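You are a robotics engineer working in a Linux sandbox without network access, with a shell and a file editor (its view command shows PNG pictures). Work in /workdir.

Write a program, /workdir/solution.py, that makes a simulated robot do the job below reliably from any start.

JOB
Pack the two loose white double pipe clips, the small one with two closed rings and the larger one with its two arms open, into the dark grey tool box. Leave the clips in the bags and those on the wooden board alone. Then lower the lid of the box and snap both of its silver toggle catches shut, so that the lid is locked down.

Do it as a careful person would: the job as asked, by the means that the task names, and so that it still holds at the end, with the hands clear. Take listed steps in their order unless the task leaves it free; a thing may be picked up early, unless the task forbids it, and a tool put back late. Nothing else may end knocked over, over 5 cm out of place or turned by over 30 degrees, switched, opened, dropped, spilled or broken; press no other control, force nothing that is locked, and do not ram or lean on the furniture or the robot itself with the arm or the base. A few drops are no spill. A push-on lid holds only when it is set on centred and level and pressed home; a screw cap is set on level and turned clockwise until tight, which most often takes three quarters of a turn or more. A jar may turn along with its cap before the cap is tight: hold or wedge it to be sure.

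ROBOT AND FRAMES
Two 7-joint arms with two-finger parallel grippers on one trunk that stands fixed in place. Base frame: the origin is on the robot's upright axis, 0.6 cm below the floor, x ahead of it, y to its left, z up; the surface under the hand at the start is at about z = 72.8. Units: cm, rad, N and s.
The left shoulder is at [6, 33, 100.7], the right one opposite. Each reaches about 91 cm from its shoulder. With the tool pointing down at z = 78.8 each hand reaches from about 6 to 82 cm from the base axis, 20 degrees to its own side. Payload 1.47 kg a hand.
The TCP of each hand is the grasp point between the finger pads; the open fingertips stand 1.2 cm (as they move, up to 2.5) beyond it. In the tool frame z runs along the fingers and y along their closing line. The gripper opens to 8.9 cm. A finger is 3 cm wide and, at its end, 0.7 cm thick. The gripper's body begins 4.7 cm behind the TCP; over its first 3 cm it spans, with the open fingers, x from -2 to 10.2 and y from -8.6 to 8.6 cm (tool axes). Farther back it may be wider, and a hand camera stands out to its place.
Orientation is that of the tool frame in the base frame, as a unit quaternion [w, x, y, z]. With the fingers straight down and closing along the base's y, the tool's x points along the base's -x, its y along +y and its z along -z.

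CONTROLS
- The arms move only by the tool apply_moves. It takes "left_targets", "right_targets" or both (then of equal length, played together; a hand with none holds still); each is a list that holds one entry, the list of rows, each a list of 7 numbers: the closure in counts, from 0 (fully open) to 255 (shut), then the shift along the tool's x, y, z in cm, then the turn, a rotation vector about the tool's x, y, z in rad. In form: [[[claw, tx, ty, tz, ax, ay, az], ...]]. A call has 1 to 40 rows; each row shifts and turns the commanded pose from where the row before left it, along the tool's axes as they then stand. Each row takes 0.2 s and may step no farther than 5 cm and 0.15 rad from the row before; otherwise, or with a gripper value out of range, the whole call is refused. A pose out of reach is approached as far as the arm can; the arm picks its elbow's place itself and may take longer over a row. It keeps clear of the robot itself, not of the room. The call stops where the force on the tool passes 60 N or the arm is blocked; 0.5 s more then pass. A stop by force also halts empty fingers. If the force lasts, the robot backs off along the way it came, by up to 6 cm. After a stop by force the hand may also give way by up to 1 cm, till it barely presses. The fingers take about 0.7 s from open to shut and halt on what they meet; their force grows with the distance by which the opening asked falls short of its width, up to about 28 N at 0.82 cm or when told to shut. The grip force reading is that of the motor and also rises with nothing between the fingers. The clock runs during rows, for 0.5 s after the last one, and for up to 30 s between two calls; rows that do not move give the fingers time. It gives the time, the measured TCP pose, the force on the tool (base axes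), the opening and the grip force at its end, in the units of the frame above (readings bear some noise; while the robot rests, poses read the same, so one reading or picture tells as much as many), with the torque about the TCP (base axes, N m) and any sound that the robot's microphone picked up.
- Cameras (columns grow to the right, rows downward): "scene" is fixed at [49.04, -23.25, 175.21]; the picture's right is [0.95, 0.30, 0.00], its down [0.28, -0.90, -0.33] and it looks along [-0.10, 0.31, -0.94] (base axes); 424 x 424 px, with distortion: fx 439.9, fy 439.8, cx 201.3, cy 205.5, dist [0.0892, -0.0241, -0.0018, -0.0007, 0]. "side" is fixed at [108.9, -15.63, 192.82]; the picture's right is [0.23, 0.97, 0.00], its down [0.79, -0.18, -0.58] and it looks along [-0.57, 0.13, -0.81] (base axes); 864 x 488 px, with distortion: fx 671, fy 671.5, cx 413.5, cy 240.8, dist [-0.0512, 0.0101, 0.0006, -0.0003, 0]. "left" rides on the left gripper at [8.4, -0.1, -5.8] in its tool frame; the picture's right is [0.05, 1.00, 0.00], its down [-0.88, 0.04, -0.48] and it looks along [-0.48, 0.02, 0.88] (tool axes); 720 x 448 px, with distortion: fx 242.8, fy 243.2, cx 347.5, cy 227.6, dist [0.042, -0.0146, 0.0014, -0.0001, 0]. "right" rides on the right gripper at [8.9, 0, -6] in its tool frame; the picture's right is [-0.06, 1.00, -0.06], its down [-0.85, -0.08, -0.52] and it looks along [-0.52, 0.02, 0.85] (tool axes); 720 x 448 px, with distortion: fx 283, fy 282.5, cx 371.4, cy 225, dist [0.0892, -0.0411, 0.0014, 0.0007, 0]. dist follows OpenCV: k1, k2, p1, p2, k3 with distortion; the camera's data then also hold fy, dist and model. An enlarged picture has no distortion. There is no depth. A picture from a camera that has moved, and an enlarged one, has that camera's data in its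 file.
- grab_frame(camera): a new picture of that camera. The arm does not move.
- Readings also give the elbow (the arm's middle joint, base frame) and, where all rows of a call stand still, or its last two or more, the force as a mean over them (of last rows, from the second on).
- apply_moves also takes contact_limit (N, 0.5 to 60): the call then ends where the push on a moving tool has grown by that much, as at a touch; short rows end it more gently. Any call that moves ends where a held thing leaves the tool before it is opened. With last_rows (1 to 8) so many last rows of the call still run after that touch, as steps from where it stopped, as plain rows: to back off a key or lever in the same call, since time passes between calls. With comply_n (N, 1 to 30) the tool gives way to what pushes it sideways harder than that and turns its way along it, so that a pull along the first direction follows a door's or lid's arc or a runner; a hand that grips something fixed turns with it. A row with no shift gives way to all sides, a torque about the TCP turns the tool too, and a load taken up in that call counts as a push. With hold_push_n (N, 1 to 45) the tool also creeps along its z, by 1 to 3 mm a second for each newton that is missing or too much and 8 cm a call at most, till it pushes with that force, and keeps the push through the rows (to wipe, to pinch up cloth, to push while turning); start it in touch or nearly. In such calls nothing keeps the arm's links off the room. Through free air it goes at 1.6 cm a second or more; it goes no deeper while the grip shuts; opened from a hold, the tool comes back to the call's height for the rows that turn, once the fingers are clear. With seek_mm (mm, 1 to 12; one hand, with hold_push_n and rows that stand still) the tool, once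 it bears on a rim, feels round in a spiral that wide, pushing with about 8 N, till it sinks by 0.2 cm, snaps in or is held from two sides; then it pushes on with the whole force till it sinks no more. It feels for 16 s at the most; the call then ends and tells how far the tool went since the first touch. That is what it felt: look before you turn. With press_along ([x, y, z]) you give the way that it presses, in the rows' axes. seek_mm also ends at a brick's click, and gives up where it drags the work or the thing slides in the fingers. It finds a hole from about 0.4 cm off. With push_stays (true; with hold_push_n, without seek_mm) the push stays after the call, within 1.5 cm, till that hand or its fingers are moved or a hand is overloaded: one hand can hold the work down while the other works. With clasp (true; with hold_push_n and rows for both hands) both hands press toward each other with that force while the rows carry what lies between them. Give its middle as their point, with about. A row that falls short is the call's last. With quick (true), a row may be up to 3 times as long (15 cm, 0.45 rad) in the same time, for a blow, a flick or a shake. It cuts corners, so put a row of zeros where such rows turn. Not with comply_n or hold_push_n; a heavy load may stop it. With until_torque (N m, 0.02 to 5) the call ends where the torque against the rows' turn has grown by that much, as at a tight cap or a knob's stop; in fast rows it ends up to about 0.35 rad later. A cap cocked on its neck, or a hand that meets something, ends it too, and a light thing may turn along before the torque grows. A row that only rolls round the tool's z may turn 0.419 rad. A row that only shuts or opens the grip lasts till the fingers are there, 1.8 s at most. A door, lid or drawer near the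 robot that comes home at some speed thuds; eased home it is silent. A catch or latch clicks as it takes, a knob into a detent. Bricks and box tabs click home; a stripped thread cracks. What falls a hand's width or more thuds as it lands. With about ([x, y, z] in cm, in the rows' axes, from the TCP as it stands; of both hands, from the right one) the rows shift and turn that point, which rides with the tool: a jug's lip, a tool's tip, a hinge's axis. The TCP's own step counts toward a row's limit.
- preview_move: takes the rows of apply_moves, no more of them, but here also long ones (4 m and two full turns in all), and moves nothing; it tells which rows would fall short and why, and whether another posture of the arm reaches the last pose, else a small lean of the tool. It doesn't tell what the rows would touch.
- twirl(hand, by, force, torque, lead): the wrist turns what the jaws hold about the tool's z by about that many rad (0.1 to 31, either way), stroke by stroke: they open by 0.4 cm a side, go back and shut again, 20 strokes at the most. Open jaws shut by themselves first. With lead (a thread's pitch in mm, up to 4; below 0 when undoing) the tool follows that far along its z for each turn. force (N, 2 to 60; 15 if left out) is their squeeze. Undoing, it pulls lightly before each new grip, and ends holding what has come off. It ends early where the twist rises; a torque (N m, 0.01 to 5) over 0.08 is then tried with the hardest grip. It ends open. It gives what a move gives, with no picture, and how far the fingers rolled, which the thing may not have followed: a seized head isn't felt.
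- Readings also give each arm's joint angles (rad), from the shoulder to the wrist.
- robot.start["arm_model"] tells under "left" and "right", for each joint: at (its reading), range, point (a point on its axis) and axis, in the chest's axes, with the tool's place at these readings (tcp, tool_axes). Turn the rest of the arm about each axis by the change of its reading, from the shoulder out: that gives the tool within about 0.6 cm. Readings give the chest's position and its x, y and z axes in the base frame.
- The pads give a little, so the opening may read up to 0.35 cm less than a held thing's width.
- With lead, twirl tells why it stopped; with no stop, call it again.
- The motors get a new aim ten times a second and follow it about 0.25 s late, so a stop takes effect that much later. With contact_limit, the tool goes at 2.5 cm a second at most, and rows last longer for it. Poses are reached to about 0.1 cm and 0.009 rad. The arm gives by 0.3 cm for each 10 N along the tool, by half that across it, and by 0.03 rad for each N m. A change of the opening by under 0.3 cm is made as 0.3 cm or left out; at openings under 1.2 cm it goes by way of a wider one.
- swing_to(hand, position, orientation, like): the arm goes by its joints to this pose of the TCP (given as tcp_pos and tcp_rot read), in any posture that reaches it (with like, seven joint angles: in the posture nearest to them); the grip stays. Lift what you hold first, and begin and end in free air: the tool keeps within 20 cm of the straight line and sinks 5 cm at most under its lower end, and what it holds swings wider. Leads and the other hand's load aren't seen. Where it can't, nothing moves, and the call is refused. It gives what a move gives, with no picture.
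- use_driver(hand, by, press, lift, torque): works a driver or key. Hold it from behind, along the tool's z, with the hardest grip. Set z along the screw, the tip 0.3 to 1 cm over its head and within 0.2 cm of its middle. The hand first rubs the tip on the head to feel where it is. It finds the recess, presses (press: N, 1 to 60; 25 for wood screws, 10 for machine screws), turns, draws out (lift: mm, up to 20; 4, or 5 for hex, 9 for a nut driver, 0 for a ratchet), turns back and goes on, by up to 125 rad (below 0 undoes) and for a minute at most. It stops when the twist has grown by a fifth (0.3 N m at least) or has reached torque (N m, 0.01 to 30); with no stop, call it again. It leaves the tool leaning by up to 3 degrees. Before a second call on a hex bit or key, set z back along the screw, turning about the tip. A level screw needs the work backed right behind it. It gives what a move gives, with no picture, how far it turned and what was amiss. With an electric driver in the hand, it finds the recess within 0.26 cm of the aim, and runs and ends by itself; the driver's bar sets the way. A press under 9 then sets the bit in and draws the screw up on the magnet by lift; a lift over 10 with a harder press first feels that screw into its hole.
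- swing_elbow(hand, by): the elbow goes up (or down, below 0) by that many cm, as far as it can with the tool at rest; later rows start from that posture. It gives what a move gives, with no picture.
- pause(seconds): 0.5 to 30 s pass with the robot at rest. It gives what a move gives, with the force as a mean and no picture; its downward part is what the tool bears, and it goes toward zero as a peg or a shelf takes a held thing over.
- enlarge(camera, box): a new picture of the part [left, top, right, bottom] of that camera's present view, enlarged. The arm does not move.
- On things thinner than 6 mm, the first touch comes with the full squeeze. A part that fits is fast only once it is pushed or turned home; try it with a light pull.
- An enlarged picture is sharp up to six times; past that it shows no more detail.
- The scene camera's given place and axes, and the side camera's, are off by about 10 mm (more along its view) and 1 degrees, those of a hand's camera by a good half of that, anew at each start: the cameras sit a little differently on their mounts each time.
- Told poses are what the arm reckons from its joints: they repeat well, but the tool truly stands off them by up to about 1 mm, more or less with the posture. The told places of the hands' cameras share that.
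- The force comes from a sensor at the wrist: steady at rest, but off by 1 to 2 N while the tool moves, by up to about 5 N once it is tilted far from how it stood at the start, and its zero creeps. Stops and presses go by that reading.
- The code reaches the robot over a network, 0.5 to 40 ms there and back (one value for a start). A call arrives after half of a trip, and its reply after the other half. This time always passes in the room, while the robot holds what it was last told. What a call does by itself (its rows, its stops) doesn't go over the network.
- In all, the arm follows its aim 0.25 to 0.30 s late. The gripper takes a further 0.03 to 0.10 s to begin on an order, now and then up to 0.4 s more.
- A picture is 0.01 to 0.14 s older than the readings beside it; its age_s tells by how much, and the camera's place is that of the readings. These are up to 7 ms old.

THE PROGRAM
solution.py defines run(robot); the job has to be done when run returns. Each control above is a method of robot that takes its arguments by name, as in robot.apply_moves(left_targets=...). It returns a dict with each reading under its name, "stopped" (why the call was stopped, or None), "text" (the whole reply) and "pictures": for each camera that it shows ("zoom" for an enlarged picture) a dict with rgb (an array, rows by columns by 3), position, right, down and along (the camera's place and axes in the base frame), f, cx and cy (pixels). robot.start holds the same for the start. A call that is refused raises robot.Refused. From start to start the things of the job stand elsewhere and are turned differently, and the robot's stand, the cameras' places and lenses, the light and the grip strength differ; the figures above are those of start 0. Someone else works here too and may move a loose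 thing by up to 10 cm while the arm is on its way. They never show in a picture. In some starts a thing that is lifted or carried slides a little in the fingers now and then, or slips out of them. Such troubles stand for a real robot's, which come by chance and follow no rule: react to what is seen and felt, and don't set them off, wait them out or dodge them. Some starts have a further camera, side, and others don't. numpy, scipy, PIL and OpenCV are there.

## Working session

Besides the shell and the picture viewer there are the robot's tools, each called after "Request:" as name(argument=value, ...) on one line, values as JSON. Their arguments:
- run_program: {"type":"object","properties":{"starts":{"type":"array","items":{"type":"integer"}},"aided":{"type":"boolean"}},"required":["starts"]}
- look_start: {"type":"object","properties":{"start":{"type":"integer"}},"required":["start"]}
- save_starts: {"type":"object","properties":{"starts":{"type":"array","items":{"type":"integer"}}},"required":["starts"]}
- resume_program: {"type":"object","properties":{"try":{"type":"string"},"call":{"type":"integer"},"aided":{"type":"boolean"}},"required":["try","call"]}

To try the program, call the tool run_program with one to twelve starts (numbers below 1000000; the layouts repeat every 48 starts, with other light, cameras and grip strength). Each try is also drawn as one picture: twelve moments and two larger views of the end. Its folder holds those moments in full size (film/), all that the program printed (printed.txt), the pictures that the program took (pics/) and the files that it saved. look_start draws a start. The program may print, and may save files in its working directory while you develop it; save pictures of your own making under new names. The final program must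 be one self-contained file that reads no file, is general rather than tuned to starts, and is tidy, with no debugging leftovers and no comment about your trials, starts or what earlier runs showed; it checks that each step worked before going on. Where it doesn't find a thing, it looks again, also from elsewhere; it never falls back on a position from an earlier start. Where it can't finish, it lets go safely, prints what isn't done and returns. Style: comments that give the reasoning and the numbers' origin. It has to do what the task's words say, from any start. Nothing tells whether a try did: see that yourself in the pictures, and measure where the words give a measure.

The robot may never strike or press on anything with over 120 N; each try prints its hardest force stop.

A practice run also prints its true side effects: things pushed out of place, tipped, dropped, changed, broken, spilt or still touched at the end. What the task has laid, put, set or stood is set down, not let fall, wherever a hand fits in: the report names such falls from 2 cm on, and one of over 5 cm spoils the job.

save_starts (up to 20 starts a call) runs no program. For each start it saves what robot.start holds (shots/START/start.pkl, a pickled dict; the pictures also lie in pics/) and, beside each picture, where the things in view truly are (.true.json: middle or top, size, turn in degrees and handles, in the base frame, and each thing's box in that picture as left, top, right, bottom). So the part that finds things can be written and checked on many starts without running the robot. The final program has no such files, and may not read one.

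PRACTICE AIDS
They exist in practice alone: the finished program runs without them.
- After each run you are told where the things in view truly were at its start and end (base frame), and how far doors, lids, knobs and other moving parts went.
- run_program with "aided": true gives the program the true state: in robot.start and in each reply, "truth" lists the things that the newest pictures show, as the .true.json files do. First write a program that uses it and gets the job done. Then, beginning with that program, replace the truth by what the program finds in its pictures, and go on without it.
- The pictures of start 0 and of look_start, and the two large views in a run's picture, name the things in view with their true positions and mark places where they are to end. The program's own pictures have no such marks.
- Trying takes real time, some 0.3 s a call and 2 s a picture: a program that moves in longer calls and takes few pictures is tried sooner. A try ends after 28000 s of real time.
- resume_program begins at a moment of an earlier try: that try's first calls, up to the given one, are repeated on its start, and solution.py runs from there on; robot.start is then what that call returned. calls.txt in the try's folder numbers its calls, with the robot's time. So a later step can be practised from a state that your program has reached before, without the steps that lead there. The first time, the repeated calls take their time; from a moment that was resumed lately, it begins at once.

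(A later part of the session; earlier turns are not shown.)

```bash
cd /workdir && cat src/30_box.py src/40_clips.py
```

```text
# --------------------------------------------------------------------------- the tool box
LID_OPEN = np.radians(105)    # the lid's and the levers' end stops, from pictures of the box
LEVER_OPEN = np.radians(80)
LID_DOWN = 0.3    # below this angle no finger fits under the lid, and what is left is done by pressing
BOX_LIKELY, BOX_CERTAIN = 0.55, 0.7    # shares of the model's edges that show: a true fit has about 0.85


class Box:
    """The box's shape. Its proportions were measured in close pictures; length and height vary apart.

    Its axes: along (the length), back (toward the hinge) and up. The lid's: lengthwise, out (from the hinge
    to its front edge) and top (out of its outer face). A side is +1 or -1, along the length.
    """

    def __init__(self, values, table):
        self.values, self.table = np.array(values, float), table
        x, y, yaw, self.length, self.height, self.lid = self.values
        self.foot = np.array([x, y, table])
        self.back, self.along = heading(yaw), heading(yaw - np.pi / 2)
        self.axes = np.column_stack([self.along, self.back, UP])
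        self.half_width, self.lid_width, self.lid_height = 0.26 * self.length, 0.525 * self.length, 0.435 * self.height
        self.hinge = self.at(0, 0.265 * self.length, self.height)
        self.floor = table + 0.42
        self.lever_length, self.lever_width = 0.41 * self.height, 0.085 * self.length

    def at(self, along, back, up):
        return self.foot + self.axes @ (along, back, up)

    def with_lid(self, angle):
        return Box([*self.values[:5], angle], self.table)

    @property
    def lid_axes(self):
        cos, sin = np.cos(self.lid), np.sin(self.lid)
        return np.column_stack([-self.along, UP * sin - self.back * cos, UP * cos + self.back * sin])

    def pivot(self, side):
        return self.at(side * 0.28 * self.length, -0.266 * self.length, 0.792 * self.height)

    def lever(self, angle):
        """The direction of a catch's lever, which stands upright when shut."""
        return UP * np.cos(angle) - self.back * np.sin(angle)

    def body_block(self):
        half = self.length / 2
        return block(self.foot, self.axes, (-half, half), (-self.half_width, self.half_width), (0, self.height - 0.1))

    def lid_block(self):
        half = self.length / 2
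        return block(self.hinge, self.lid_axes, (-half, half), (0.01 * half, self.lid_width), (0, self.lid_height))

    def lid_blocks(self):
        """The lid with its carrying handle, and the lip and the two keepers on its front."""
        length, origin, axes = self.length, self.hinge, self.lid_axes
        front = (self.lid_width, 0.545 * length), (-0.11 * self.height, 0.2 * self.height)
        return [self.lid_block(), block(origin, axes, (-0.33 * length, 0.33 * length), *front),
                block(origin, axes, (-0.21 * length, 0.21 * length), (0.23 * length, 0.3 * length),
                      (self.lid_height, self.lid_height + 3.5))]

    def lever_block(self, side):
        """All the room that a catch's lever may take, wherever it stands."""
        half, reach = self.lever_width / 2, self.lever_length + 0.2
        return block(self.pivot(side), self.axes, (-half, half), (-reach, 0), (-0.3, reach))

    def blocks(self, hollow=False):
        body = [self.body_block()]
        if hollow:
            long, wide, high = np.array([-1, 1]) * self.length / 2, np.array([-1, 1]) * self.half_width, (0, self.height)
            body = [block(self.foot, self.axes, (end, end * 0.97), wide, high) for end in long]
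            body += [block(self.foot, self.axes, long, (side, side * 0.94), high) for side in wide]
        return body + self.lid_blocks() + [self.lever_block(-1), self.lever_block(1)]

    def covers(self, point):
        along, back, _ = (point - self.foot) @ self.axes
        return abs(along) < self.length / 2 and abs(back) < self.half_width

    def agrees_with(self, other):
        return np.abs(self.edges() - other.edges()).max() < 1.0    # fits from poor viewpoints scatter by 0.7 cm

    def edges(self):
        """Pieces of the straight edges as pairs of points: a quarter each for bottom, rim, lid's rim and top.

        In pictures open rims show 0.7 % of the length inside the outline, the rounded bottom and top 1.2 %.
        """
        pieces, marks = [], (np.linspace(-0.88, 0.88, 7), np.linspace(-0.78, 0.78, 4))
        wall = 0.007 if self.lid > LID_DOWN else 0
        for (middle, axes, half), rim in ((self.body_block(), 1), (self.lid_block(), -1)):
            for level, side in itertools.product((-1, 1), repeat=2):
                inset = self.length * np.array((wall, wall, 0) if level == rim else (0.012, 0.012, 0.005))
                ends = [[(t, side, level) for t in pair] for pair in zip(marks[0], marks[0][1:])]
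                ends += [[(side, t, level) for t in pair] for pair in zip(marks[1], marks[1][1:])]
                pieces.append(middle + np.array(ends) * (half - inset) @ axes.T)
        return np.vstack(pieces)


def hidden(points, eye, blocks, inset=0.3):
    """Which points lie behind one of the blocks (made smaller by the inset), as seen from the eye."""
    behind = np.zeros(points.shape[:-1], bool)
    for middle, axes, half in blocks:
        start, way = (eye - middle) @ axes, (points - eye) @ axes + 1e-9
        bounds = np.stack([(inset - half - start) / way, (half - inset - start) / way])
        enter, leave = bounds.min(axis=0).max(axis=-1), bounds.max(axis=0).min(axis=-1)
        behind |= (enter < leave) & (enter < 1) & (leave > 0)
    return behind


def rim_candidates(views, table):
    """Places where the open box may stand: rectangles at rim height that are dark inside on all four sides."""
    cell, found = 0.5, []
    for height in (11.0, 12.7, 14.4):
        grid = level_grid((-15, 125), (-60, 80), table + height, cell)
        total, count = np.full(grid.shape[:2], 0.1 * np.log(100)), np.full(grid.shape[:2], 0.1)
        for view in views:
            rgb, seen = view.colours(grid)
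            total += seen * np.log(np.clip(rgb.max(axis=2), 0, 110) + 15.0)
            count += seen
        size = len(grid)
        for degrees in range(0, 180, 3):
            spin = cv2.getRotationMatrix2D((size / 2, size / 2), degrees, 1)
            light, sighted = (cv2.warpAffine(part.astype(np.float32), spin, (size, size))
                              for part in (total / count, count > 0.6 * len(views)))
            for length in np.arange(32, 51, 2.0):
                spans, score = (0.52 * length / cell, length / cell), sighted
                for axis, band in ((1, (3, int(spans[1]))), (0, (int(spans[0]), 3))):
                    mean = cv2.blur(light, band)
                    step = np.roll(mean, -2, axis) - np.roll(mean, 2, axis)
                    for side in (-1, 1):
                        score = score * np.maximum(side * np.roll(step, -side * round(spans[1 - axis] / 2), axis), 0)
                row, column = np.unravel_index(score.argmax(), score.shape)
                x, y = grid[0, 0, :2] + cell * cv2.invertAffineTransform(spin) @ (column, row, 1)
                found.append((score.max(), x, y, np.radians(degrees), length, height))
    kept = []
    for _, *place in sorted(found, reverse=True):
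        if all(np.hypot(place[0] - other[0], place[1] - other[1]) > 4 for other in kept):
            kept.append(place)
    return kept[:3]


def edge_marks(box, view, reach):
    """Where the picture has the box's edges, sought within reach (cm) of where the model has them.

    Gives the numbers of the pieces in sight, their normals and places along these in pixels, and their contrast.
    """
    pieces = box.edges()
    ends = view.project(pieces)
    depth = (pieces.mean(axis=1) - view.eye) @ view.axes[:, 2]
    tangent = ends[:, 1] - ends[:, 0]
    # The lid's rounded top edges show only on its outline, where the sight line goes on past them.
    sighted = pieces.copy()
    sighted[-len(pieces) // 4:] += 0.1 * (pieces[-len(pieces) // 4:] - view.eye)
    seen = (view.sample(view.free, ends).all(axis=1) & (depth > 8) & (np.linalg.norm(tangent, axis=1) > 5)
            & ~hidden(sighted, view.eye, (box.body_block(), box.lid_block()), 0.015 * box.length).any(axis=1))
    if box.lid < LID_DOWN:    # catches, keepers and lip break up the shut box's front edges
        seen &= (pieces.mean(axis=1) - box.foot) @ box.back > -0.9 * box.half_width
    if not seen.any():
        return np.zeros(0, int), np.zeros((0, 2)), np.zeros(0), np.zeros(0)
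    ends, tangent, pixels_per_cm = ends[seen], tangent[seen], view.f / depth[seen]
    normal = tangent[:, ::-1] * (1, -1) / np.linalg.norm(tangent, axis=1, keepdims=True)
    offsets = np.arange(-reach - 0.3, reach + 0.31, 0.05)
    pixels = (ends[:, None, None, 0] + np.linspace(0, 1, 12)[:, None, None] * tangent[:, None, None]
              + offsets[:, None] * (normal * pixels_per_cm[:, None])[:, None, None])
    profile = view.sample(view.rgb, pixels.reshape(-1, len(offsets), 2)).reshape(*pixels.shape[:3], 3).mean(axis=1)
    # The root evens out the contrast of dark and of bright edges.
    profile = cv2.GaussianBlur(np.sqrt(profile), (9, 1), 1.5)
    slope = np.linalg.norm(profile[:, 8:-4] - profile[:, 4:-8], axis=2)
    slope *= view.sample(view.free, pixels[:, 6, 12:]) * view.sample(view.free, pixels[:, 6, :-12])
    best = (slope * np.exp(-(offsets[6:-6] / reach) ** 2)).argmax(axis=1)
    places = np.sum(ends.mean(axis=1) * normal, axis=1) + offsets[6:-6][best] * pixels_per_cm
    return np.flatnonzero(seen), normal, places, slope[np.arange(len(best)), best]


def fit_box(box, views, leeway, reaches=(2.5, 1.6, 1.0, 0.6, 0.6)):
    """Draw the model's edges onto the pictures'; leeway says how far each value may be off.

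    Returns the box and the share of its edges in sight that the pictures bear out.
    """
    first, leeway = box.values, np.array(leeway)

    def misses(steps):
        middles = Box(first + steps * leeway, box.table).edges().mean(axis=1)
        return np.concatenate([(np.sum(view.project(middles[numbers]) * normal, axis=1) - places)
                               * ((middles[numbers] - view.eye) @ view.axes[:, 2]) / view.f
                               for view, (numbers, normal, places, _) in zip(views, marks)])

    steps = np.zeros(6)
    for reach in reaches:
        marks = [edge_marks(box, view, reach) for view in views]
        weight = np.clip(np.concatenate([mark[3] for mark in marks]) / 1.5, 0, 1)    # the wood's grain gives about 0.4
        if len(weight) < 8:
            return box, 0.0
        cap = reach / 3    # a mark that is farther off than this is likely another thing's edge
        steps = least_squares(lambda s: np.r_[weight * cap * np.arctan(misses(s) / cap), 0.05 * s], steps, max_nfev=8).x
        box = Box(first + steps * leeway, box.table)
    return box, float(np.mean(weight * (np.abs(misses(steps)) < 0.3)))


def find_open_box(views, table):
    """The best fit among the likely places, with the hinge on either long side and the lid more or less open."""
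    fits = [fit_box(Box([x, y, yaw + flip, length + 1.5, height, lid], table), views, (2, 2, 0.1, 3, 2, 0.1))
            for x, y, yaw, length, height in rim_candidates(views, table)
            for flip in (0, np.pi) for lid in LID_OPEN - np.radians([0, 12, 24, 36])]
    return max(fits, key=lambda fit: fit[1])


def refit_box(box, views, search):
    """Fit a box of known size anew: as it was, and with search also at other lid angles and up to 12 cm away."""
    def fit_from(place, lid):
        lid, play = (0, 0.001) if lid < LID_DOWN else (lid, 0.15)
        return fit_box(Box([*(box.values[:3] + place), box.length, box.height, lid], box.table), views,
                       (2, 2, 0.1, 0.01, 0.01, play))

    here = [(0, 0, 0)]
    around = [(x, y, yaw) for x in range(-12, 13, 4) for y in range(-12, 13, 4) for yaw in (-0.5, -0.25, 0, 0.25, 0.5)
              if np.hypot(x, y) < 13]
    best = fit_from(here[0], box.lid)
    for places, lids in ((here, np.linspace(0, LID_OPEN, 11)), (around, [box.lid]), (around, {0} - {round(box.lid, 2)})):
        if search and best[1] < BOX_CERTAIN:
            best = max([best] + [fit_from(place, lid) for place in places for lid in lids], key=lambda fit: fit[1])
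    return best


# --------------------------------------------------------------------------- the clips
# Outlines traced from close pictures, in hundredths of the clip's length; "half" is mirrored to the other side.
# "lengths" spans the sizes in cm, with a margin. "grips" are the places along the clip where the pads bear
# with their faces: between the small clip's rings, a pad's edges would wedge in.
CLIPS = {
    "small": dict(half=[(0, -22), (51, -22), (51, -13), (45, 10), (50, 12), (48, 17), (41, 19), (30, 23), (20, 20),
                        (14, 11), (13, 0), (6, -10), (0, -10)],
                  pockets=[[(9, -18), (45, -18), (43, -4), (30, -8), (17, -3), (9, -12)]],
                  holes=[(30, 7, 11)], arms=[], lengths=(5.3, 7.4), grips=(-30, 30)),
    "large": dict(half=[(0, -21), (50, -21), (50, -11), (45, 16), (40, 17), (39, 0), (30, -9), (20, -9), (10, 2),
                        (12, 20), (7, 20), (5, 3), (0, 3)],
                  pockets=[], holes=[], lengths=(5.7, 7.9), grips=(0,),
                  arms=[[(-43, 17), (-51, 25), (-54, 35), (-53, 44), (-48, 51)],
                        [(42, 17), (46, 25), (46, 35), (41, 45), (33, 50)]]),
}
CLIP_THICKNESS = 0.23    # of the length
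CLIP_WIDTH = 0.43
LYING = ("flat", "flipped")
ATTITUDES = (*LYING, "upright")    # a clip that has fallen may stand on its foot or its arms
# Scores: from close by, a lying clip has over 0.8, one in a poor place about 0.6, and other things up to 0.65.
CLIP_POSSIBLE, CLIP_LIKELY, CLIP_CERTAIN = 0.5, 0.62, 0.74
PALE = 70    # the blue value that parts white things from the wood and from the box


def silhouette(kind, attitude):
    """A clip as seen from above, 100 pixels long and with a rim of background, and the pixel of its middle."""
    shape, middle = CLIPS[kind], np.array([70, 70])
    image = np.zeros((141, 141), np.float32)
    if attitude == "upright":
        image[59:82, 20:121] = 1
    else:
        cv2.fillPoly(image, [shape["half"] + middle], 1)
        for pocket in shape["pockets"]:
            cv2.fillPoly(image, [pocket + middle], 0.65)
        for x, y, radius in shape["holes"]:
            cv2.circle(image, (x, y) + middle, radius, 0, -1)
        image = np.maximum(image, image[:, ::-1])
        for arm in shape["arms"]:
            cv2.polylines(image, [arm * np.array((-1 if attitude == "flipped" else 1, 1)) + middle], False, 1, 5)
    x, y, width, height = cv2.boundingRect(np.uint8(image > 0))
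    return image[y - 11:y + height + 11, x - 11:x + width + 11], middle - (x - 11, y - 11)


class Clip:
    """A sighting of a clip. Its axes: along its length, and across, from its foot to its rings or arms."""

    def __init__(self, kind, attitude, middle, yaw, length, likeness, contrast):
        self.kind, self.attitude, self.middle, self.length = kind, attitude, middle, length
        self.along, self.across = heading(yaw), heading(yaw + np.pi / 2)
        self.likeness, self.contrast = likeness, contrast
        # Loose clips lie on dark wood. Film or the pale board behind a clip makes its ground over half as light.
        self.score = likeness * np.interp(contrast, [0.45, 0.65], [0.5, 1])

    def agrees_with(self, earlier):
        """Whether this sighting, made slantwise along the clip, confirms one from above."""
        shift = self.middle - earlier.middle
        if earlier.attitude == "upright" or earlier.score < CLIP_CERTAIN:    # its height is unknown
            return abs(shift @ earlier.across) < 1.5
        return self.score > CLIP_POSSIBLE and np.linalg.norm(shift) < 0.9 and abs(self.along @ earlier.across) < 0.2


def match_clips(view, kind, around, radius, fine, attitudes):
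    """The best places for a clip within the radius around a point of the surface that it lies on, best first."""
    cell, step, sizes = (0.1, 5, 7) if fine else (0.25, 10, 3)
    grid = around + level_grid((-radius - 5, radius + 5), (-radius - 5, radius + 5), 1.3, cell)
    rgb, seen = view.colours(grid)
    white, size, found = rgb.min(axis=2).astype(np.float32), len(grid), []    # wood has next to no blue
    # No part of a clip is 3.2 cm thick. What is, such as the pale floor beyond the table's edge, is taken out.
    slim = cv2.morphologyEx(white, cv2.MORPH_TOPHAT, cv2.getStructuringElement(cv2.MORPH_ELLIPSE, [int(3.2 / cell) | 1] * 2))
    patterns = []
    for attitude, length in itertools.product(attitudes, np.linspace(*CLIPS[kind]["lengths"], 2 * sizes + 1)[1::2]):
        if attitude != "flipped" or CLIPS[kind]["arms"]:
            (image, middle), scale = silhouette(kind, attitude), length / 100 / cell
            image = cv2.resize(image, None, fx=scale, fy=scale, interpolation=cv2.INTER_AREA)
            patterns.append((attitude, length, image, (middle + 0.5) * scale - 0.5))
    for degrees in range(0, 360, step):
        spin = cv2.getRotationMatrix2D((size / 2, size / 2), degrees, 1)
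        spun_white, spun_slim = (cv2.warpAffine(image, spin, (size, size)) for image in (white, slim))
        for attitude, length, image, middle in patterns:
            _, likeness, _, (x, y) = cv2.minMaxLoc(cv2.matchTemplate(spun_slim, image, cv2.TM_CCOEFF_NORMED))
            patch = spun_white[y:y + image.shape[0], x:x + image.shape[1]]
            contrast = 1 - (np.median(patch[image < 0.1]) + 1) / (np.median(patch[image > 0.8]) + 1)
            place = grid[0, 0, :2] + cell * cv2.invertAffineTransform(spin) @ (*(middle + (x, y)), 1)
            found.append(Clip(kind, attitude, np.r_[place, around[2]], np.radians(degrees), length, likeness, contrast))
    return best_apart(found)


def best_apart(clips):
    kept = []
    for clip in sorted(clips, key=lambda clip: -clip.score):
        if all(np.linalg.norm(clip.middle - other.middle) > 4 for other in kept):
            kept.append(clip)
    return kept


def newcomer(before, now, table, known):
    """The place, off the known ones, where something pale has turned up between two pictures from one viewpoint."""
    cell = 0.25
    grid = level_grid((25, 90), (-75, 75), table + 1.3, cell)
    (old, seen_before), (new, seen_now) = before.colours(grid), now.colours(grid)
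    fresh = seen_before & seen_now & (new[..., 2] > 1.8 * cv2.dilate(old[..., 2], np.ones((3, 3))) + 20)
    for place in known:
        fresh &= np.linalg.norm(grid - place, axis=2) > 5
    area = cv2.GaussianBlur(np.float32(fresh), (0, 0), 2.0 / cell) * 2 * np.pi * 2.0 ** 2    # within about 2 cm
    return grid.reshape(-1, 3)[area.argmax()] if area.max() > 2.0 else None    # a clip gives 5 square cm or more


def free_ground(view, clip):
    """A function that gives, for points, how far they are from anything else that lies on the table near the clip."""
    cell = 0.2
    grid = clip.middle + level_grid((-14, 14), (-14, 14), 1.0, cell)
    rgb, seen = view.colours(grid)
    red, blue = (cv2.blur(rgb[..., channel].astype(np.float32), (3, 3)) for channel in (0, 2))
    wood = seen & (blue < 0.62 * red)
    # The pale floor beyond the table's edge is no obstacle: it lies outside the hull of the wood.
    table = np.zeros(wood.shape, np.uint8)
    if wood.any():
        cv2.fillConvexPoly(table, cv2.convexHull(cv2.findNonZero(np.uint8(wood))), 1)
    along, across = ((grid - clip.middle) @ axis / clip.length for axis in (clip.along, clip.across))
    itself = (np.abs(along) < 0.66) & (across > -0.32) & (across < (0.62 if CLIPS[clip.kind]["arms"] else 0.33))
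    things = seen & ~wood & (blue > PALE) & ~itself & (cv2.erode(table, np.ones((5, 5))) > 0)
    things = cv2.morphologyEx(np.uint8(things), cv2.MORPH_OPEN, np.ones((3, 3)))
    distance = np.minimum(cell * cv2.distanceTransform(1 - things, cv2.DIST_L2, 5), 20)

    def gap(points):
        columns, rows = np.clip(np.rint((points[:, :2] - grid[0, 0, :2]) / cell).astype(int), 0, len(grid) - 1).T
        return distance[rows, columns]

    return gap
```

```bash
cd /workdir && cat src/50_holds.py; cat dev/w_log.py dev/p_fault.py
```

```text
# --------------------------------------------------------------------------- ways to take hold
CLUTTER_HEIGHT = 6.0    # the tallest fittings and bags on the table


def slab(top):
    """The table, or the table with what is on it, up to this height; it begins ahead of the robot's plate."""
    return block(np.zeros(3), np.eye(3), (25, 150), (-150, 150), (0, top))


def fingertips_on(point, axes, opening):
    """The pose that has the fingertips round the point, with their lowest corner at the point's level."""
    dip = 1.5 * abs(axes[2, 0]) + (opening / 2 + 0.7) * abs(axes[2, 1])
    return point + UP * dip - axes[:, 2] * fingertip(opening), axes


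class Grasp:
    """A way to take a clip: across at a place along it, which needs least room, or (None) by its foot's two ends."""

    def __init__(self, clip, place, facing, roll, pitch):
        self.kind, self.place = clip.kind, place
        upright, endwise = clip.attitude == "upright", place is None
        self.width = clip.length * (1.02 if endwise else CLIP_THICKNESS if upright else CLIP_WIDTH)
        self.opening = min(self.width + (3.0 if upright else 1.8), FULL_OPENING)    # a standing clip is seen less exactly
        self.cost = endwise + 4 * abs(roll) + 12 * pitch ** 2
        axes = frame(-UP, facing * (clip.across if endwise else clip.along)) @ turn((roll, 0, 0)) @ turn((0, pitch, 0))
        aside = -0.14 * clip.across * (not upright) if endwise else place / 100 * clip.along
        self.touching = fingertips_on(clip.middle + aside * clip.length, axes, self.opening)
        self.holding = fingertips_on(clip.middle + aside * clip.length + 0.25 * UP, axes, self.width)
        self.offset = self.holding[0] - clip.middle
        self.load = np.array([[*(clip.along * share * clip.length + UP - self.offset) @ axes, 2.0]
                              for share in (-0.35, 0.35)])


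def grasps(clip, ground, blocks, missed):
    """The grasps that keep off the box, best first: little lean, room beside the neighbours, no miss at that place."""
    rated, places = [], CLIPS[clip.kind]["grips"] + ((None,) if clip.attitude in LYING else ())
    for place, facing, pitch in itertools.product(places, (1, -1), (0, 0.13, -0.13, 0.26, -0.26, 0.39, -0.39)):
        for roll in (0,) if place is None else (0, 0.16, -0.16):    # with more, the upper finger passes over the clip
            grasp = Grasp(clip, place, facing, roll, pitch)
            balls = np.vstack(hand_balls(grasp.touching, grasp.opening))
            low = balls[balls[:, 2] - balls[:, 3] < clip.middle[2] + CLUTTER_HEIGHT - 1]
            room, ground_room = gap_to_blocks(balls, blocks), (ground(low) - low[:, 3]).min()
            # Of equal grasps, take the one with the clip toward the hand's camera.
            hiding = 0.01 * grasp.offset @ grasp.holding[1][:, 0]
            if room > 0.6:
                comfort = 0.5 * min(room, 1.5) + 5 * min(ground_room, 0.6)
                rated.append((grasp.cost + hiding + 2 * missed.count(place) - comfort, grasp))
    return [grasp for _, grasp in sorted(rated, key=lambda pair: pair[0])]


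def set_downs(grasp, box, taken, shoulder):
    """Spots on the box's floor with the pose that lays the held clip there, best first.

    Best is level, with room for the hand between the walls, clear of the spots taken, and near the arm.
    """
    blocks, rated = box.blocks(hollow=True), []
    spots = [box.at(along * (box.length / 2 - 5.5), back * (box.half_width - 6), box.floor - box.table)
             for along in np.linspace(-1, 1, 13) for back in np.linspace(-1, 1, 5)]
    # At 0.34 rad one end of the clip lands first, and its middle has about 1 cm left to settle.
    tilts = [np.zeros(3)] + [size * axis for size in (0.17, -0.17, 0.34, -0.34) for axis in (box.along, box.back)]
    square = bearing(box.along) - bearing(grasp.holding[1][:, 0])
    for tilt, yaw in itertools.product(tilts, np.arange(12) * np.pi / 6):
        rotation = turn(tilt) @ turn(UP * (square + yaw))
        pose = rotation @ grasp.offset + UP * 3.5 * np.linalg.norm(tilt), rotation @ grasp.holding[1]
        balls = np.vstack(hand_balls(pose, grasp.opening))
        for spot in spots:
            stretch = np.linalg.norm(backed(pose, WRIST_TO_TCP)[0] + spot - shoulder)
            room = gap_to_blocks(balls + (*spot, 0), blocks) if stretch < WRIST_REACH else 0
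            if room > 0.7:
                crowding = sum(max(0, 10 - np.linalg.norm(spot - other)) for other in taken)
                cost = 6 * np.linalg.norm(tilt) - min(room, 2.0) + crowding + 0.02 * stretch
                rated.append((cost, spot, shifted(pose, spot)))
    return [entry[1:] for entry in sorted(rated, key=lambda entry: entry[0])]


def lid_legs(box, stations):
    """Legs through (lid angle, pose, opening) stations, with the lid standing at each one's angle."""
    fixed = [slab(box.table + CLUTTER_HEIGHT), box.lever_block(-1), box.lever_block(1)]
    return [Leg(line(before, pose, step=2.0), opening, fixed, 0.25, [box.body_block(), *box.with_lid(angle).lid_blocks()])
            for (_, before, _), (angle, pose, opening) in zip(stations, stations[1:])]


def arc(start, end):
    """Angles from start to end in steps of up to 4 degrees."""
    return np.linspace(start, end, int(abs(start - end) / np.radians(4)) + 2)


class LidHold:
    """A planned hold on the lid: the pose to begin from, and legs to reach in, to swing the lid and to let go."""

    def __init__(self, box, reach, swing, release, width):
        self.begin, self.opening, self.width = reach[1], reach[2], width
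        self.start, self.end = box.lid, release[-1][0]
        self.reach = lid_legs(box, [reach, (*swing[0][:2], self.opening)])
        self.swing = lid_legs(box, swing)
        self.release = lid_legs(box, swing[-1:] + release)
        self.legs = self.reach + self.swing + self.release


def lid_clamp(box, side, slant, facing):
    """Clamp the lid's whole height at one end and bring it down. Pushed or held loosely, it would drag the box.

    The lower finger ends up between lid and box. It then tips into a ramp, 0.3 cm clear of the box's
    rim, and draws back so that the lid slides down it; drawn out level, it would take the box along.
    """
    out, top = np.array([side, 0.0, 0.0]), np.array([0.0, 0.0, 1.0])
    radius = box.lid_width - 4.5    # clear of the rounded corner
    fingers = turn(top * side * slant) @ -out
    axes = frame(fingers, facing * np.cross(top, fingers))

    def pose(angle, opening, depth, ramp=0.0):
        """The lower finger bears the lid's rim, with its tip this deep inside."""
        tip, lid = turn(np.cross(out, top) * ramp), box.with_lid(angle).lid_axes
        place = (side * 0.495 * box.length, radius, 0) + tip @ (top * opening / 2 + fingers * (depth - fingertip(opening)))
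        return box.hinge + lid @ place, lid @ tip @ axes

    def angle(gap):
        return gap / (radius - 2)    # the gap counts at the finger's edge nearest the hinge

    height, depth = box.lid_height, 2.5
    stop, level = angle(1.7 + (FULL_OPENING - height) / 2), angle(1.7)
    swing = [(a, pose(a, height, depth), height) for a in arc(box.lid, stop)]
    release = [(a, pose(a, opening, depth), opening)
               for a, opening in np.linspace((stop, height), (level, FULL_OPENING), 7)[1:]]
    # The finger is 1.2 cm thick, and 0.7 cm over its last 1.3 cm. A steeper ramp would set the upper finger on the lid.
    for gap, inside, ramp in ((1.7, 2.4, 0.13), (1.7, 2.3, 0.26), (1.75, 2.1, 0.39), (1.8, 1.8, 0.52), (1.7, 1.3, 0.55),
                              (1.5, 0.8, 0.55), (1.25, 0.4, 0.55), (1.05, 0, 0.55), (0, -4.6, 0.55)):
        release.append((angle(gap), pose(angle(gap), FULL_OPENING, inside, ramp), FULL_OPENING))
    return LidHold(box, (box.lid, backed(swing[0][1], 6), FULL_OPENING), swing, release, height)


def lid_pinch(box, side, slant, facing, end):
    """Pinch the lid's thin end wall from the open side and bring the lid forward; this reaches farther than the clamp.

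    The wall tapers by 0.1 rad, and the fingers have to match that, or their squeeze twists the box round.
    """
    fingers = np.array([0, -np.sin(slant), np.cos(slant)])
    axes = turn((0, -0.1 * side, 0)) @ frame(fingers, np.array([0.0, facing, 0.0]))
    place = np.array([side * 0.495 * box.length, box.lid_width - 5.0, 0]) + axes[:, 2] * (2.4 - fingertip(0))
    swing = []
    for angle in arc(box.lid, end):
        lid = box.with_lid(angle).lid_axes
        swing.append((angle, (box.hinge + lid @ place, lid @ axes), 0.6))
    release = [(end, backed(swing[-1][1], distance), 3.0) for distance in (0, 6)]
    return LidHold(box, (box.lid, backed(swing[0][1], 6), 3.0), swing, release, 0.6)


def lid_clamps(box, sides):
    return [lid_clamp(box, side, slant, facing)
            for slant in (0, 0.25, 0.5, -0.25) for side in sides for facing in (-1, 1)]


def lid_pinches(box, side, end):
    return [lid_pinch(box, side, slant, facing, end) for slant in (0.6, 0.7, 0.8, 0.5, 0.4, 0.2, 0) for facing in (1, -1)]


def lever_sweep(box, side, lean, sway, facing):
    """The pose to begin from, and the leg in which the shut fingers take a lever's bent tab up along its arc.

    The fingers lean from upright toward the box, and sway sideways. From 0.8 rad of sway on they reach under
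    the lever from its side; with less, their edge slides up along the tab.
    """
    fingers = turn(box.back * sway) @ (box.back * np.sin(lean) - UP * np.cos(lean))
    axes, sideways, poses = frame(fingers, facing * box.back), abs(sway) > 0.8, []
    for angle in arc(LEVER_OPEN + 0.35 * sideways, 0):
        outward, share = box.lever(angle + np.pi / 2), angle / LEVER_OPEN
        tab = box.pivot(side) + box.lever_length * box.lever(angle) + 0.8 * outward
        if sideways:
            tip = tab - 0.6 * box.lever(angle) + outward * (np.abs(outward @ axes) @ (1.5, 0.7, 0))
        else:
            # Past the tab by 2.2 cm at first and 0.9 cm at last; clear of it at first and short of the detent at last.
            clear = np.interp(share, [0, 0.3, 0.8, 1], [0.3, 0, -0.2, 0.5])
            tip = tab + fingers * (0.9 + 1.3 * share) - facing * axes[:, 0] * (1.5 + clear)
        poses.append((tip - fingers * fingertip(0), axes))
    outside = shifted(poses[0], -(4 if sideways else 1.5) * box.back)
    begin = shifted(outside, 4 * UP - (0.5 if sideways else 2.5) * box.back)
    path = line(begin, outside, *poses, step=1.5)
    return begin, Leg(path, 0, [slab(box.table + 3.5)], 0.8, [box.body_block(), *box.lid_blocks()])


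def lever_sweeps(box, side):
    """Best are fingers that get well under the lever; upright ones lift it by friction alone."""
    groups = (((0.7, 0.55, 0.4), (0, 0.3, 0.55)), ((0.4, 0.25, 0.55), (0.95, 1.2)), ((0.25, 0.12, 0), (0, 0.3, 0.55)))
    for group in groups:
        for lean, sway in sorted(itertools.product(*group), key=lambda pair: 0.6 * pair[1] - pair[0]):
            for signed, facing in itertools.product(sorted({sway, -sway}), (1, -1)):
                yield lever_sweep(box, side, lean, signed, facing)


def lid_presses(box, side, shoulder):
    """Ways to hold the shut lid down with the fingertips, each as the pose above it and the leg down from there.

    The best are in line with the catch: farther aside, the push on the catch spins the box about the fingers.
    """
    spots = (0.28, 0.13), (0.28, 0.02), (0.28, -0.1), (0.2, 0.15), (0.2, -0.12), (0.1, 0.15), (0.1, -0.12), (0, -0.12)
    for (along, back), lean, veer in itertools.product(spots, (0, 0.25, 0.5), (0, 0.8, -0.8)):
        spot = box.at(side * along * box.length, back * box.length, box.height + box.lid_height)
        outward = heading(bearing(spot - shoulder) + veer)
        for roll in (0, 1.2, -1.2):
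            pose = fingertips_on(spot, frame(outward * lean - UP, turn(UP * roll) @ outward), 0)
            above = shifted(pose, UP * (4 + box.lid_width * np.sin(max(box.lid, 0))))
            body, lid, *fittings = box.with_lid(0).blocks()
            yield above, Leg(line(above, pose), 0, fittings, 0.7, [body, lid])


# ======================= development wrapper (not part of the final program)
import pickle,time as _time,inspect as _inspect,traceback as _tb
_f=open('log.txt','w'); _D=[]
def log(*a): print(*a,file=_f,flush=True)
np.set_printoptions(precision=2,suppress=True,linewidth=220)
class _Proxy:
    def __init__(s,r): s.r=r; s.start=r.start; s.Refused=r.Refused; s.n=0; s.T={}; s.tr(r.start,False)
    def tr(s,rep,show=True):
        o=[]
        for t in rep.get('truth') or []:
            k={'small double pipe clip':'S','large double pipe clip':'L','tool box':'B','tool box lid':'lid','left tool box catch':'cl','right tool box catch':'cr'}.get(t['name'])
            if not k: continue
            v=t.get('now') if k in('lid','cl','cr') else (tuple(t.get('top',t.get('centre'))[:2 if k=='B' else 3]),t.get('yaw'),t.get('tilt') or 0)
            if s.T.get(k)!=v: s.T[k]=v; o.append(f'{k}={v}'.replace('(','').replace(')','').replace(' ',''))
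        return ' '.join(o)
    def __getattr__(s,name):
        def call(**kw):
            s.n+=1; who='/'.join([f.function for f in _inspect.stack(0)[1:8] if f.function not in('follow','move','go','attempt','do','run','_run','_run_code','_run_module_code','run_path','w','<genexpr>','<module>')][:3][::-1])
            try: r=getattr(s.r,name)(**kw)
            except s.r.Refused as e: log(s.n,who,'REFUSED',e); raise
            h=next((h for h in('left','right') if h+'_targets' in kw),kw.get('hand'))
            if name=='preview_move':
                if 'fall short' in r['text']: log(s.n,who,'PREVIEW',h,r['text'][:230].replace('\n',' '))
            elif h: log(s.n,f"t{r['time']:.0f}",who,h[0].upper(),len(kw.get(h+'_targets',[[]])[0]),np.array(r[h+'_tcp_pos']),'F',np.round(r[h+'_force'],1),'op',r[h+'_opening'],('STOP:'+r['stopped'].split(': ',1)[-1][:32]) if r['stopped'] else '',('HEARD:'+str(r['heard'])) if r.get('heard') else '',' | '.join(l for l in r['text'].splitlines() if any(w in l for w in ('short','reach','itself')))[:200],s.tr(r))
            else: log(s.n,who,kw.get('camera'),s.tr(r))
            return r
        return call
def _wrap(owner,name,fmt):
    g=globals() if owner is None else None; f=g[name] if g else getattr(owner,name)
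    def w(*a,**k):
        t=_time.process_time(); r=f(*a,**k); m=fmt(r,*a,**k)
        if m is not None: log('   >',name,m,f'({_time.process_time()-t:.1f}s)')
        return r
    if g: g[name]=w
    else: setattr(owner,name,w)
_bx=lambda r,*a,**k:f'{r[0].values*[1,1,57.3,1,1,57.3]} z{r[0].table:.2f} sup {r[1]:.2f}'
_wrap(None,'find_open_box',_bx); _wrap(None,'refit_box',_bx); _wrap(None,'calibrate',lambda r,*a:str(r))
_wrap(None,'match_clips',lambda r,v,k,c,rad,fine,*a:f'{k} {r[0].attitude} {r[0].middle} yaw {np.degrees(bearing(r[0].along)):.0f} len {r[0].length:.1f} like {r[0].likeness:.2f} con {r[0].contrast:.2f}' if fine else None)
_wrap(Arm,'feel',lambda r,*a,**k:str(r and round(r,2)))
_wrap(Job,'learn_table',lambda r,j,h:_bx((j.box,0)))
_wrap(Job,'approach_clip',lambda r,*a:f'w {r[1].width:.2f} cost {r[1].cost:.2f} z {r[1].holding[1][:,2]} x {r[1].holding[1][:,0]}')
_wrap(Job,'approach_catch',lambda r,j,*a:f'z {r[0].pose[1][:,2]@j.box.axes} holder {(r[2][0]-j.box.foot)@j.box.axes/j.box.length} z {r[2][1][:,2]@j.box.axes}')
def _keep(r,j,arm,*a):
    _D.append(dict(n=j.robot.n,hand=arm.hand,rgb=cv2.imencode('.png',r.rgb)[1],free=np.packbits(r.free),f=r.f,centre=r.centre,told=r.told,error=r.camera.error.copy(),T=dict(j.robot.T),box=j.box and (j.box.values,j.box.table),who=[f.function for f in _inspect.stack(0)[2:7]]))
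_wrap(Job,'picture',_keep)
_run=run; _print=print
def print(*a,**k):
    _print(*a,**k)
    if 'file' not in k: _print('## ',*a,file=_f,flush=True)
def run(robot):
    p=_Proxy(robot); log(p.T)
    try: _run(p)
    except Exception: log(_tb.format_exc()); raise
    finally: log('END',p.T,f'cpu {_time.process_time():.0f}'); pickle.dump(_D,open('views.pkl','wb'))

# fault injection, chosen by the left hand's start pose
def _faults(robot):
    import zlib
    rng=np.random.default_rng(zlib.crc32(robot.start['pictures']['left']['rgb'].tobytes()[:5000]))
    todo={'slip':rng.choice(['small','large']),'when':rng.choice(['lift','carry','carry','above']),'clip':rng.choice(['small','large']),'box':rng.choice(['carry','lid'])}
    log('FAULTS',todo)
    ctb=Job.carry_to_box
    def drop(arm):
        arm.grip(arm.grasp.opening); arm.grip(0); log('FAULT dropped')
    def carry(j,arm):
        if todo['slip']==arm.grasp.kind:
            todo['slip']=None
            if todo['when']=='lift': drop(arm)
            elif todo['when']=='above':
                r=ctb(j,arm); drop(arm); return r
            else:
                mv=arm.move
                def move(path,**k):
                    del arm.move; n=max(1,int(len(path)*rng.uniform(.2,.6))); mv(path[:n],**k); drop(arm); mv(path[n:],**k)
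                arm.move=move
        elif todo['box']=='carry':
            todo['box']=None; j.box=Box(j.box.values+[rng.uniform(-3,3),rng.choice([-6,6]),.1,0,0,0],j.box.table); log('FAULT box')
        return ctb(j,arm)
    Job.carry_to_box=carry
    fc=Job.find_clip
    def find(j,kind):
        c,v=fc(j,kind)
        if todo['clip']==kind: todo['clip']=None; c.middle=c.middle+heading(rng.uniform(3.2,6.2))*rng.uniform(2,6); log('FAULT clip')
        return c,v
    Job.find_clip=find
    al=Job.lid_plans
    def plans(j):
        if todo['box']=='lid':
            todo['box']=None; j.box=Box(j.box.values+[-3,0,0,0,0,0],j.box.table); log('FAULT box')
        return al(j)
    Job.lid_plans=plans
_run0=_run
def _run(robot): _faults(robot); _run0(robot)
```

```bash
cd /workdir && sed -n 1,270p src/60_job.py
```

```text
# --------------------------------------------------------------------------- the job
EMPTY = 0.5    # shut fingers that read less hold no clip, which is over 1.2 cm thick any way round


class Job:
    def __init__(self, robot):
        self.robot = robot
        readings = dict(robot.start)
        self.arms = self.left, self.right = [Arm(robot, hand, readings) for hand in ("left", "right")]
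        self.left.other, self.right.other = self.right, self.left
        self.cameras = {arm: Camera(robot.start["pictures"][arm.hand], arm.measured) for arm in self.arms}
        self.start_height = min(arm.pose[0][2] for arm in self.arms)
        self.parked = {}        # arm -> the pose in which it was last parked
        self.box = None
        self.views = []         # the pictures taken before anything was touched, for the calibration
        self.table_felt = False
        self.false_alarm = False    # whether the last doubt about the box's place was unfounded
        self.overview = []      # the first wide pictures of the table, each after its arm and that arm's pose
        self.lost_at = {}       # kind of clip -> where it was missed or slipped
        self.missed = {kind: [] for kind in CLIPS}    # the places on it at which a grasp has failed
        self.settled = set()    # the kinds that may stay as they lie, if that is in the box
        self.packed = {}        # kind of clip -> where it lies, in the box's axes
        self.on_lid = {}        # arm -> the hold that it has on the lid
        self.latched = set()    # sides

    # ---- getting about

    def obstacles(self):
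        if self.box is None:
            return [slab(self.start_height - 8)]    # until the box is found, stay about as high as the hands began
        return [slab(self.box.table + CLUTTER_HEIGHT), *self.box.blocks()]

    def go(self, arm, pose, then=()):
        """Take the hand to the pose, if there is a way that also allows the legs after it."""
        path = arm.route(pose, self.obstacles(), then)
        if path:
            arm.move(path, within=2.5)    # over a long way, a slight turn of the rows' axes adds up
            if not arm.is_at(pose, 0.5):
                arm.move(line(arm.pose, pose))
        return bool(path)

    def nearest_arms(self, point):
        return sorted(self.arms, key=lambda arm: np.linalg.norm(arm.chain.shoulder - point))

    def park(self, arm):
        """Take the hand up and out to its own side, from where its camera watches the box."""
        if arm in self.on_lid or arm in self.parked and arm.is_at(self.parked[arm], 1.0):
            return
        foot = arm.chain.shoulder * (1, 1, 0)
        eyes = [foot + 36 * heading(angle * np.sign(foot[1])) + UP * (self.box.table + height)
                for height in (52, 62) for angle in (0.45, 0.15, 0.8)]
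        if not self.aim(arm, eyes, self.box.at(0, 0, self.box.height)):
            raise Setback(f"the {arm.hand} hand found no way back")
        arm.raise_elbow(self.obstacles())
        self.parked[arm] = arm.pose

    # ---- looking

    def aim(self, arm, eyes, target):
        """Take the hand's camera to the first of the places that it can reach, turned to the target."""
        camera = self.cameras[arm]
        for eye, roll in itertools.product(eyes, (0, 0.8, -0.8, 1.6, -1.6)):
            axes = frame(target - eye, heading(bearing(eye - arm.chain.shoulder) + roll)) @ camera.sight.T
            if self.go(arm, (eye - axes @ camera.offset, axes)):
                return True
        return False

    def picture(self, arm, target=None, radius=None):
        """The hand camera's whole view, or the part of it within the radius around the target."""
        camera = self.cameras[arm]
        corners = np.array([(0, 0), camera.size])
        if target is not None:
            p, R = arm.measured
            x, y, depth = (R.T @ (target - p) - camera.offset) @ camera.axes
            half = min(camera.f * radius / depth, camera.size[1] / 2)
            middle = np.clip(camera.centre + camera.f * np.array([x, y]) / depth, half, camera.size - half)
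            corners = np.array([middle - half, middle + half])
        reply = self.robot.enlarge(camera=arm.hand, box=corners.astype(int).ravel().tolist())
        view = View(reply["pictures"]["zoom"], camera, np.vstack([*hand_balls(arm.measured, arm.opening), arm.other.balls()]))
        if not self.table_felt and len(self.views) < 12:
            self.views.append(view)
        return view

    def look_down(self, target, height, radius=None):
        """A picture from as straight above the target as an arm can manage, or None."""
        for arm in self.nearest_arms(target):
            self.park(arm.other)
            homeward = unit((arm.chain.shoulder - target) * (1, 1, 0))
            eyes = [target + UP * (height + higher) + homeward * nearer for nearer in (0, 6, 14) for higher in (0, 8, 20)]
            if self.aim(arm, eyes, target):
                return self.picture(arm, target if radius else None, radius)
        return None

    def survey(self):
        """Picture the table from several places; from these learn the cameras' errors, the table and the box."""
        for arm in self.arms:
            self.overview.append((arm, arm.pose, self.picture(arm)))
            arm.raise_elbow(self.obstacles())
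        # (hand, camera's place, where it looks): the tours cover what the two arms can reach.
        tours = ([(self.left, (45, 38), (55, 22)), (self.right, (48, -3), (55, 5)),
                  (self.right, (45, -38), (55, -18)), (self.left, (52, 12), (54, 8))],
                 [(self.left, (60, 45), (60, 35)), (self.right, (62, -15), (60, -5)),
                  (self.right, (35, -30), (55, -10)), (self.left, (35, 20), (55, 15))])
        for tour in tours:
            for arm, eye, target in tour:
                if self.aim(arm, [np.r_[eye, self.start_height + 8]], np.r_[target, self.start_height - 45]):
                    self.overview.append((arm, arm.pose, self.picture(arm)))
            table = calibrate(self.views)
            box, support = find_open_box(self.views, table) if table else (None, 0)
            if support > (BOX_LIKELY if tour is tours[-1] else BOX_CERTAIN):
                self.box = box
                return
        raise Setback("the tool box was not found")

    def learn_table(self, height):
        """A fingertip has felt the table: redo the calibration and the box with that height."""
        self.table_felt = True
        calibrate(self.views, height)
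        box, support = fit_box(Box(self.box.values, height), self.views, (1, 1, 0.05, 1, 1, 0.05), (1.0, 0.6, 0.6))
        self.box = box if support > BOX_LIKELY else Box(self.box.values, height)

    def inspect_box(self):
        """Find the box and its lid's angle anew with both cameras; if need be, from further places too."""
        views, free = [], [arm for arm in self.arms if arm not in self.on_lid]
        for ahead, aside, height in ((12, 24, 54), (22, 30, 48), (0, 22, 62)):
            for arm in free:
                eye = self.box.at(0, -ahead, height) + (0, aside * np.sign(arm.chain.shoulder[1]), 0)
                home = np.r_[40, arm.chain.shoulder[1], eye[2]]
                eyes = [eye + (home - eye) * share for share in (0, 0.3, 0.6, 1)]
                if not self.aim(arm, eyes[:2], self.box.at(0, 0, self.box.height)):
                    self.park(arm.other)
                    self.aim(arm, eyes, self.box.at(0, 0, self.box.height))
                if arm.opening < EMPTY:
                    arm.grip(FULL_OPENING)    # shut fingers hide more of the view
            views += [self.picture(arm) for arm in self.arms]
            box, support = refit_box(self.box, views, search=True)
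            if support > BOX_LIKELY:
                self.box = box
                return
        raise Setback("the tool box was lost from sight")

    def box_has_stayed(self):
        """Check the box's place from where the hands are. If that leaves a doubt, they go off to inspect it."""
        before = self.box
        box, support = refit_box(before, [self.picture(arm) for arm in self.arms], search=False)
        if self.false_alarm or support > BOX_LIKELY and box.agrees_with(before):
            self.false_alarm = False
            return True
        self.inspect_box()
        self.false_alarm = self.box.agrees_with(before)
        return False

    def wide_views(self, kind):
        """Sets of pictures in which to seek a clip: where it was last known first, then the table part by part."""
        parts = [(52, -28), (52, 0), self.box.foot[:2], (45, -48), (66, -30), (52, 28), (52, 52)]
        if kind in self.lost_at:
            parts.insert(0, self.lost_at[kind][:2])
        else:
            yield [view for _, _, view in self.overview]
        for part in parts:
            view = self.look_down(np.r_[part, self.box.table], 46)
            if view:
                yield [view]

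    def close_look(self, kind, place, radius, attitudes):
        """The best match for a clip near the place, with the picture; None if no camera gets there."""
        place = np.r_[place[:2], self.box.floor if self.box.covers(place) else self.box.table]
        view = self.look_down(place, 28, 11)
        return view and (match_clips(view, kind, place, radius, True, attitudes)[0], view)

    def find_fallen_clip(self, kind):
        """A clip that stands on edge or lies across something matches poorly, but it shows as a change on the table."""
        by_distance = sorted(self.overview, key=lambda entry: np.linalg.norm(entry[2].eye - self.lost_at[kind]))
        for arm, pose, before in by_distance[:4]:
            self.park(arm.other)
            if self.go(arm, pose):
                place = newcomer(before, self.picture(arm), self.box.table, self.packed_spots())
                found = place is not None and self.close_look(kind, place, 2, ATTITUDES)
                # The second look is from right above it, where its unknown height does not shift it.
                found = found and self.close_look(kind, found[0].middle, 2, ATTITUDES)
                if found and found[0].score > CLIP_POSSIBLE:
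                    return found
        return None

    def find_clip(self, kind):
        """Check the likely places in the wide pictures from close by. Returns the clip and the close picture."""
        checked = self.packed_spots()
        for number, views in enumerate(self.wide_views(kind)):
            hints = best_apart(hint for view in views
                               for hint in match_clips(view, kind, np.r_[view.eye[:2], self.box.table], 36, False, LYING))
            for hint in hints[:2]:
                # A likely place gets one close look, a very likely one two.
                looks = sum(np.linalg.norm(hint.middle - place) < 3 for place in checked)
                if looks < sum(hint.score > least for least in (CLIP_LIKELY, CLIP_CERTAIN)):
                    checked.append(hint.middle)
                    found = self.close_look(kind, hint.middle, 8, LYING)
                    if found and found[0].score > CLIP_CERTAIN:
                        return found
            found = number == 0 and kind in self.lost_at and self.find_fallen_clip(kind)
            if found:
                return found
        raise Setback(f"the {kind} clip was not found")

    # ---- the clips

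    def packed_spots(self):
        return [self.box.at(*spot) for spot in self.packed.values()]

    def set_down_plans(self, arm, grasp):
        """(spot, pose above the rim, leg down from there) for each way to lay the clip in the box."""
        box = self.box
        for spot, pose in set_downs(grasp, box, self.packed_spots(), arm.chain.shoulder)[:400]:
            above = shifted(pose, UP * (box.height + 4))
            leg = Leg(line(above, pose, step=3.0), grasp.opening, box.blocks(hollow=True), 0.6)
            if arm.chain.elbow_up(pose) is not None and arm.can_do(above, [leg]):
                yield spot, above, leg

    def approach_clip(self, clip, view):
        """Choose a hand and a grasp that also serve for the box, and hold the fingers above the clip."""
        blocks = self.box.blocks(hollow=True)
        options = grasps(clip, free_ground(view, clip), blocks, self.missed[clip.kind])
        for arm in self.nearest_arms(clip.middle):
            self.park(arm.other)
            tried = 0
            for grasp in options:
                above = shifted(grasp.touching, UP * (self.box.height + 4))
                leg = Leg(line(above, grasp.touching, step=3.0), grasp.opening, blocks, 0.5)
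                if tried < 8 and arm.can_do(above, [leg]):
                    tried += 1
                    if any(self.set_down_plans(arm, grasp)) and self.go(arm, above, [leg]):
                        return arm, grasp
        raise Setback(f"the {clip.kind} clip is out of reach")

    def pick(self, clip, view):
        """Take the clip and lift it above the box's rim. Returns the arm that has it."""
        kind = clip.kind
        arm, grasp = self.approach_clip(clip, view)
        above, self.lost_at[kind] = arm.pose, clip.middle
        try:
            # A last look, from as low as the fingers leave the clip in sight: it may have been moved meanwhile.
            arm.move(line(above, shifted(grasp.touching, UP * 9)))
            again = match_clips(self.picture(arm, clip.middle, 8), kind, clip.middle, 2, True, [clip.attitude])[0]
            if not again.agrees_with(clip):
                raise Setback(f"the {kind} clip is no longer where it was")
            self.missed[kind].append(grasp.place)    # until it proves good
            arm.grip(grasp.opening)
            higher = arm.feel(grasp.touching, -UP, 6.5, 1.0)
            if higher is None or higher > 1.0:
                raise Setback(f"the fingers did not come down on the table beside the {kind} clip")
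            arm.move(line(arm.pose, shifted(grasp.holding, UP * higher)))
            if not -1.0 < arm.grip(0) - grasp.width < 0.6:
                raise Setback(f"the {kind} clip was not gripped")
        except Setback:
            arm.grip(grasp.opening)
            arm.move(line(arm.pose, above))
            raise
        arm.grasp, self.missed[kind] = grasp, []
        self.settled.discard(kind)
        if not self.table_felt:
            self.learn_table(clip.middle[2] + higher)
        arm.move(line(arm.pose, above, step=2.5))
        return arm

    def lay_down(self, arm, pose):
        """From above the pose, lower the held clip until it touches, let go of it and come back up."""
        above = arm.pose
        higher = arm.feel(pose, -UP, 6.5, 1.5)
        if arm.opening < EMPTY or higher is None or higher > 2.5:    # a clip that has slid lands a little early
```

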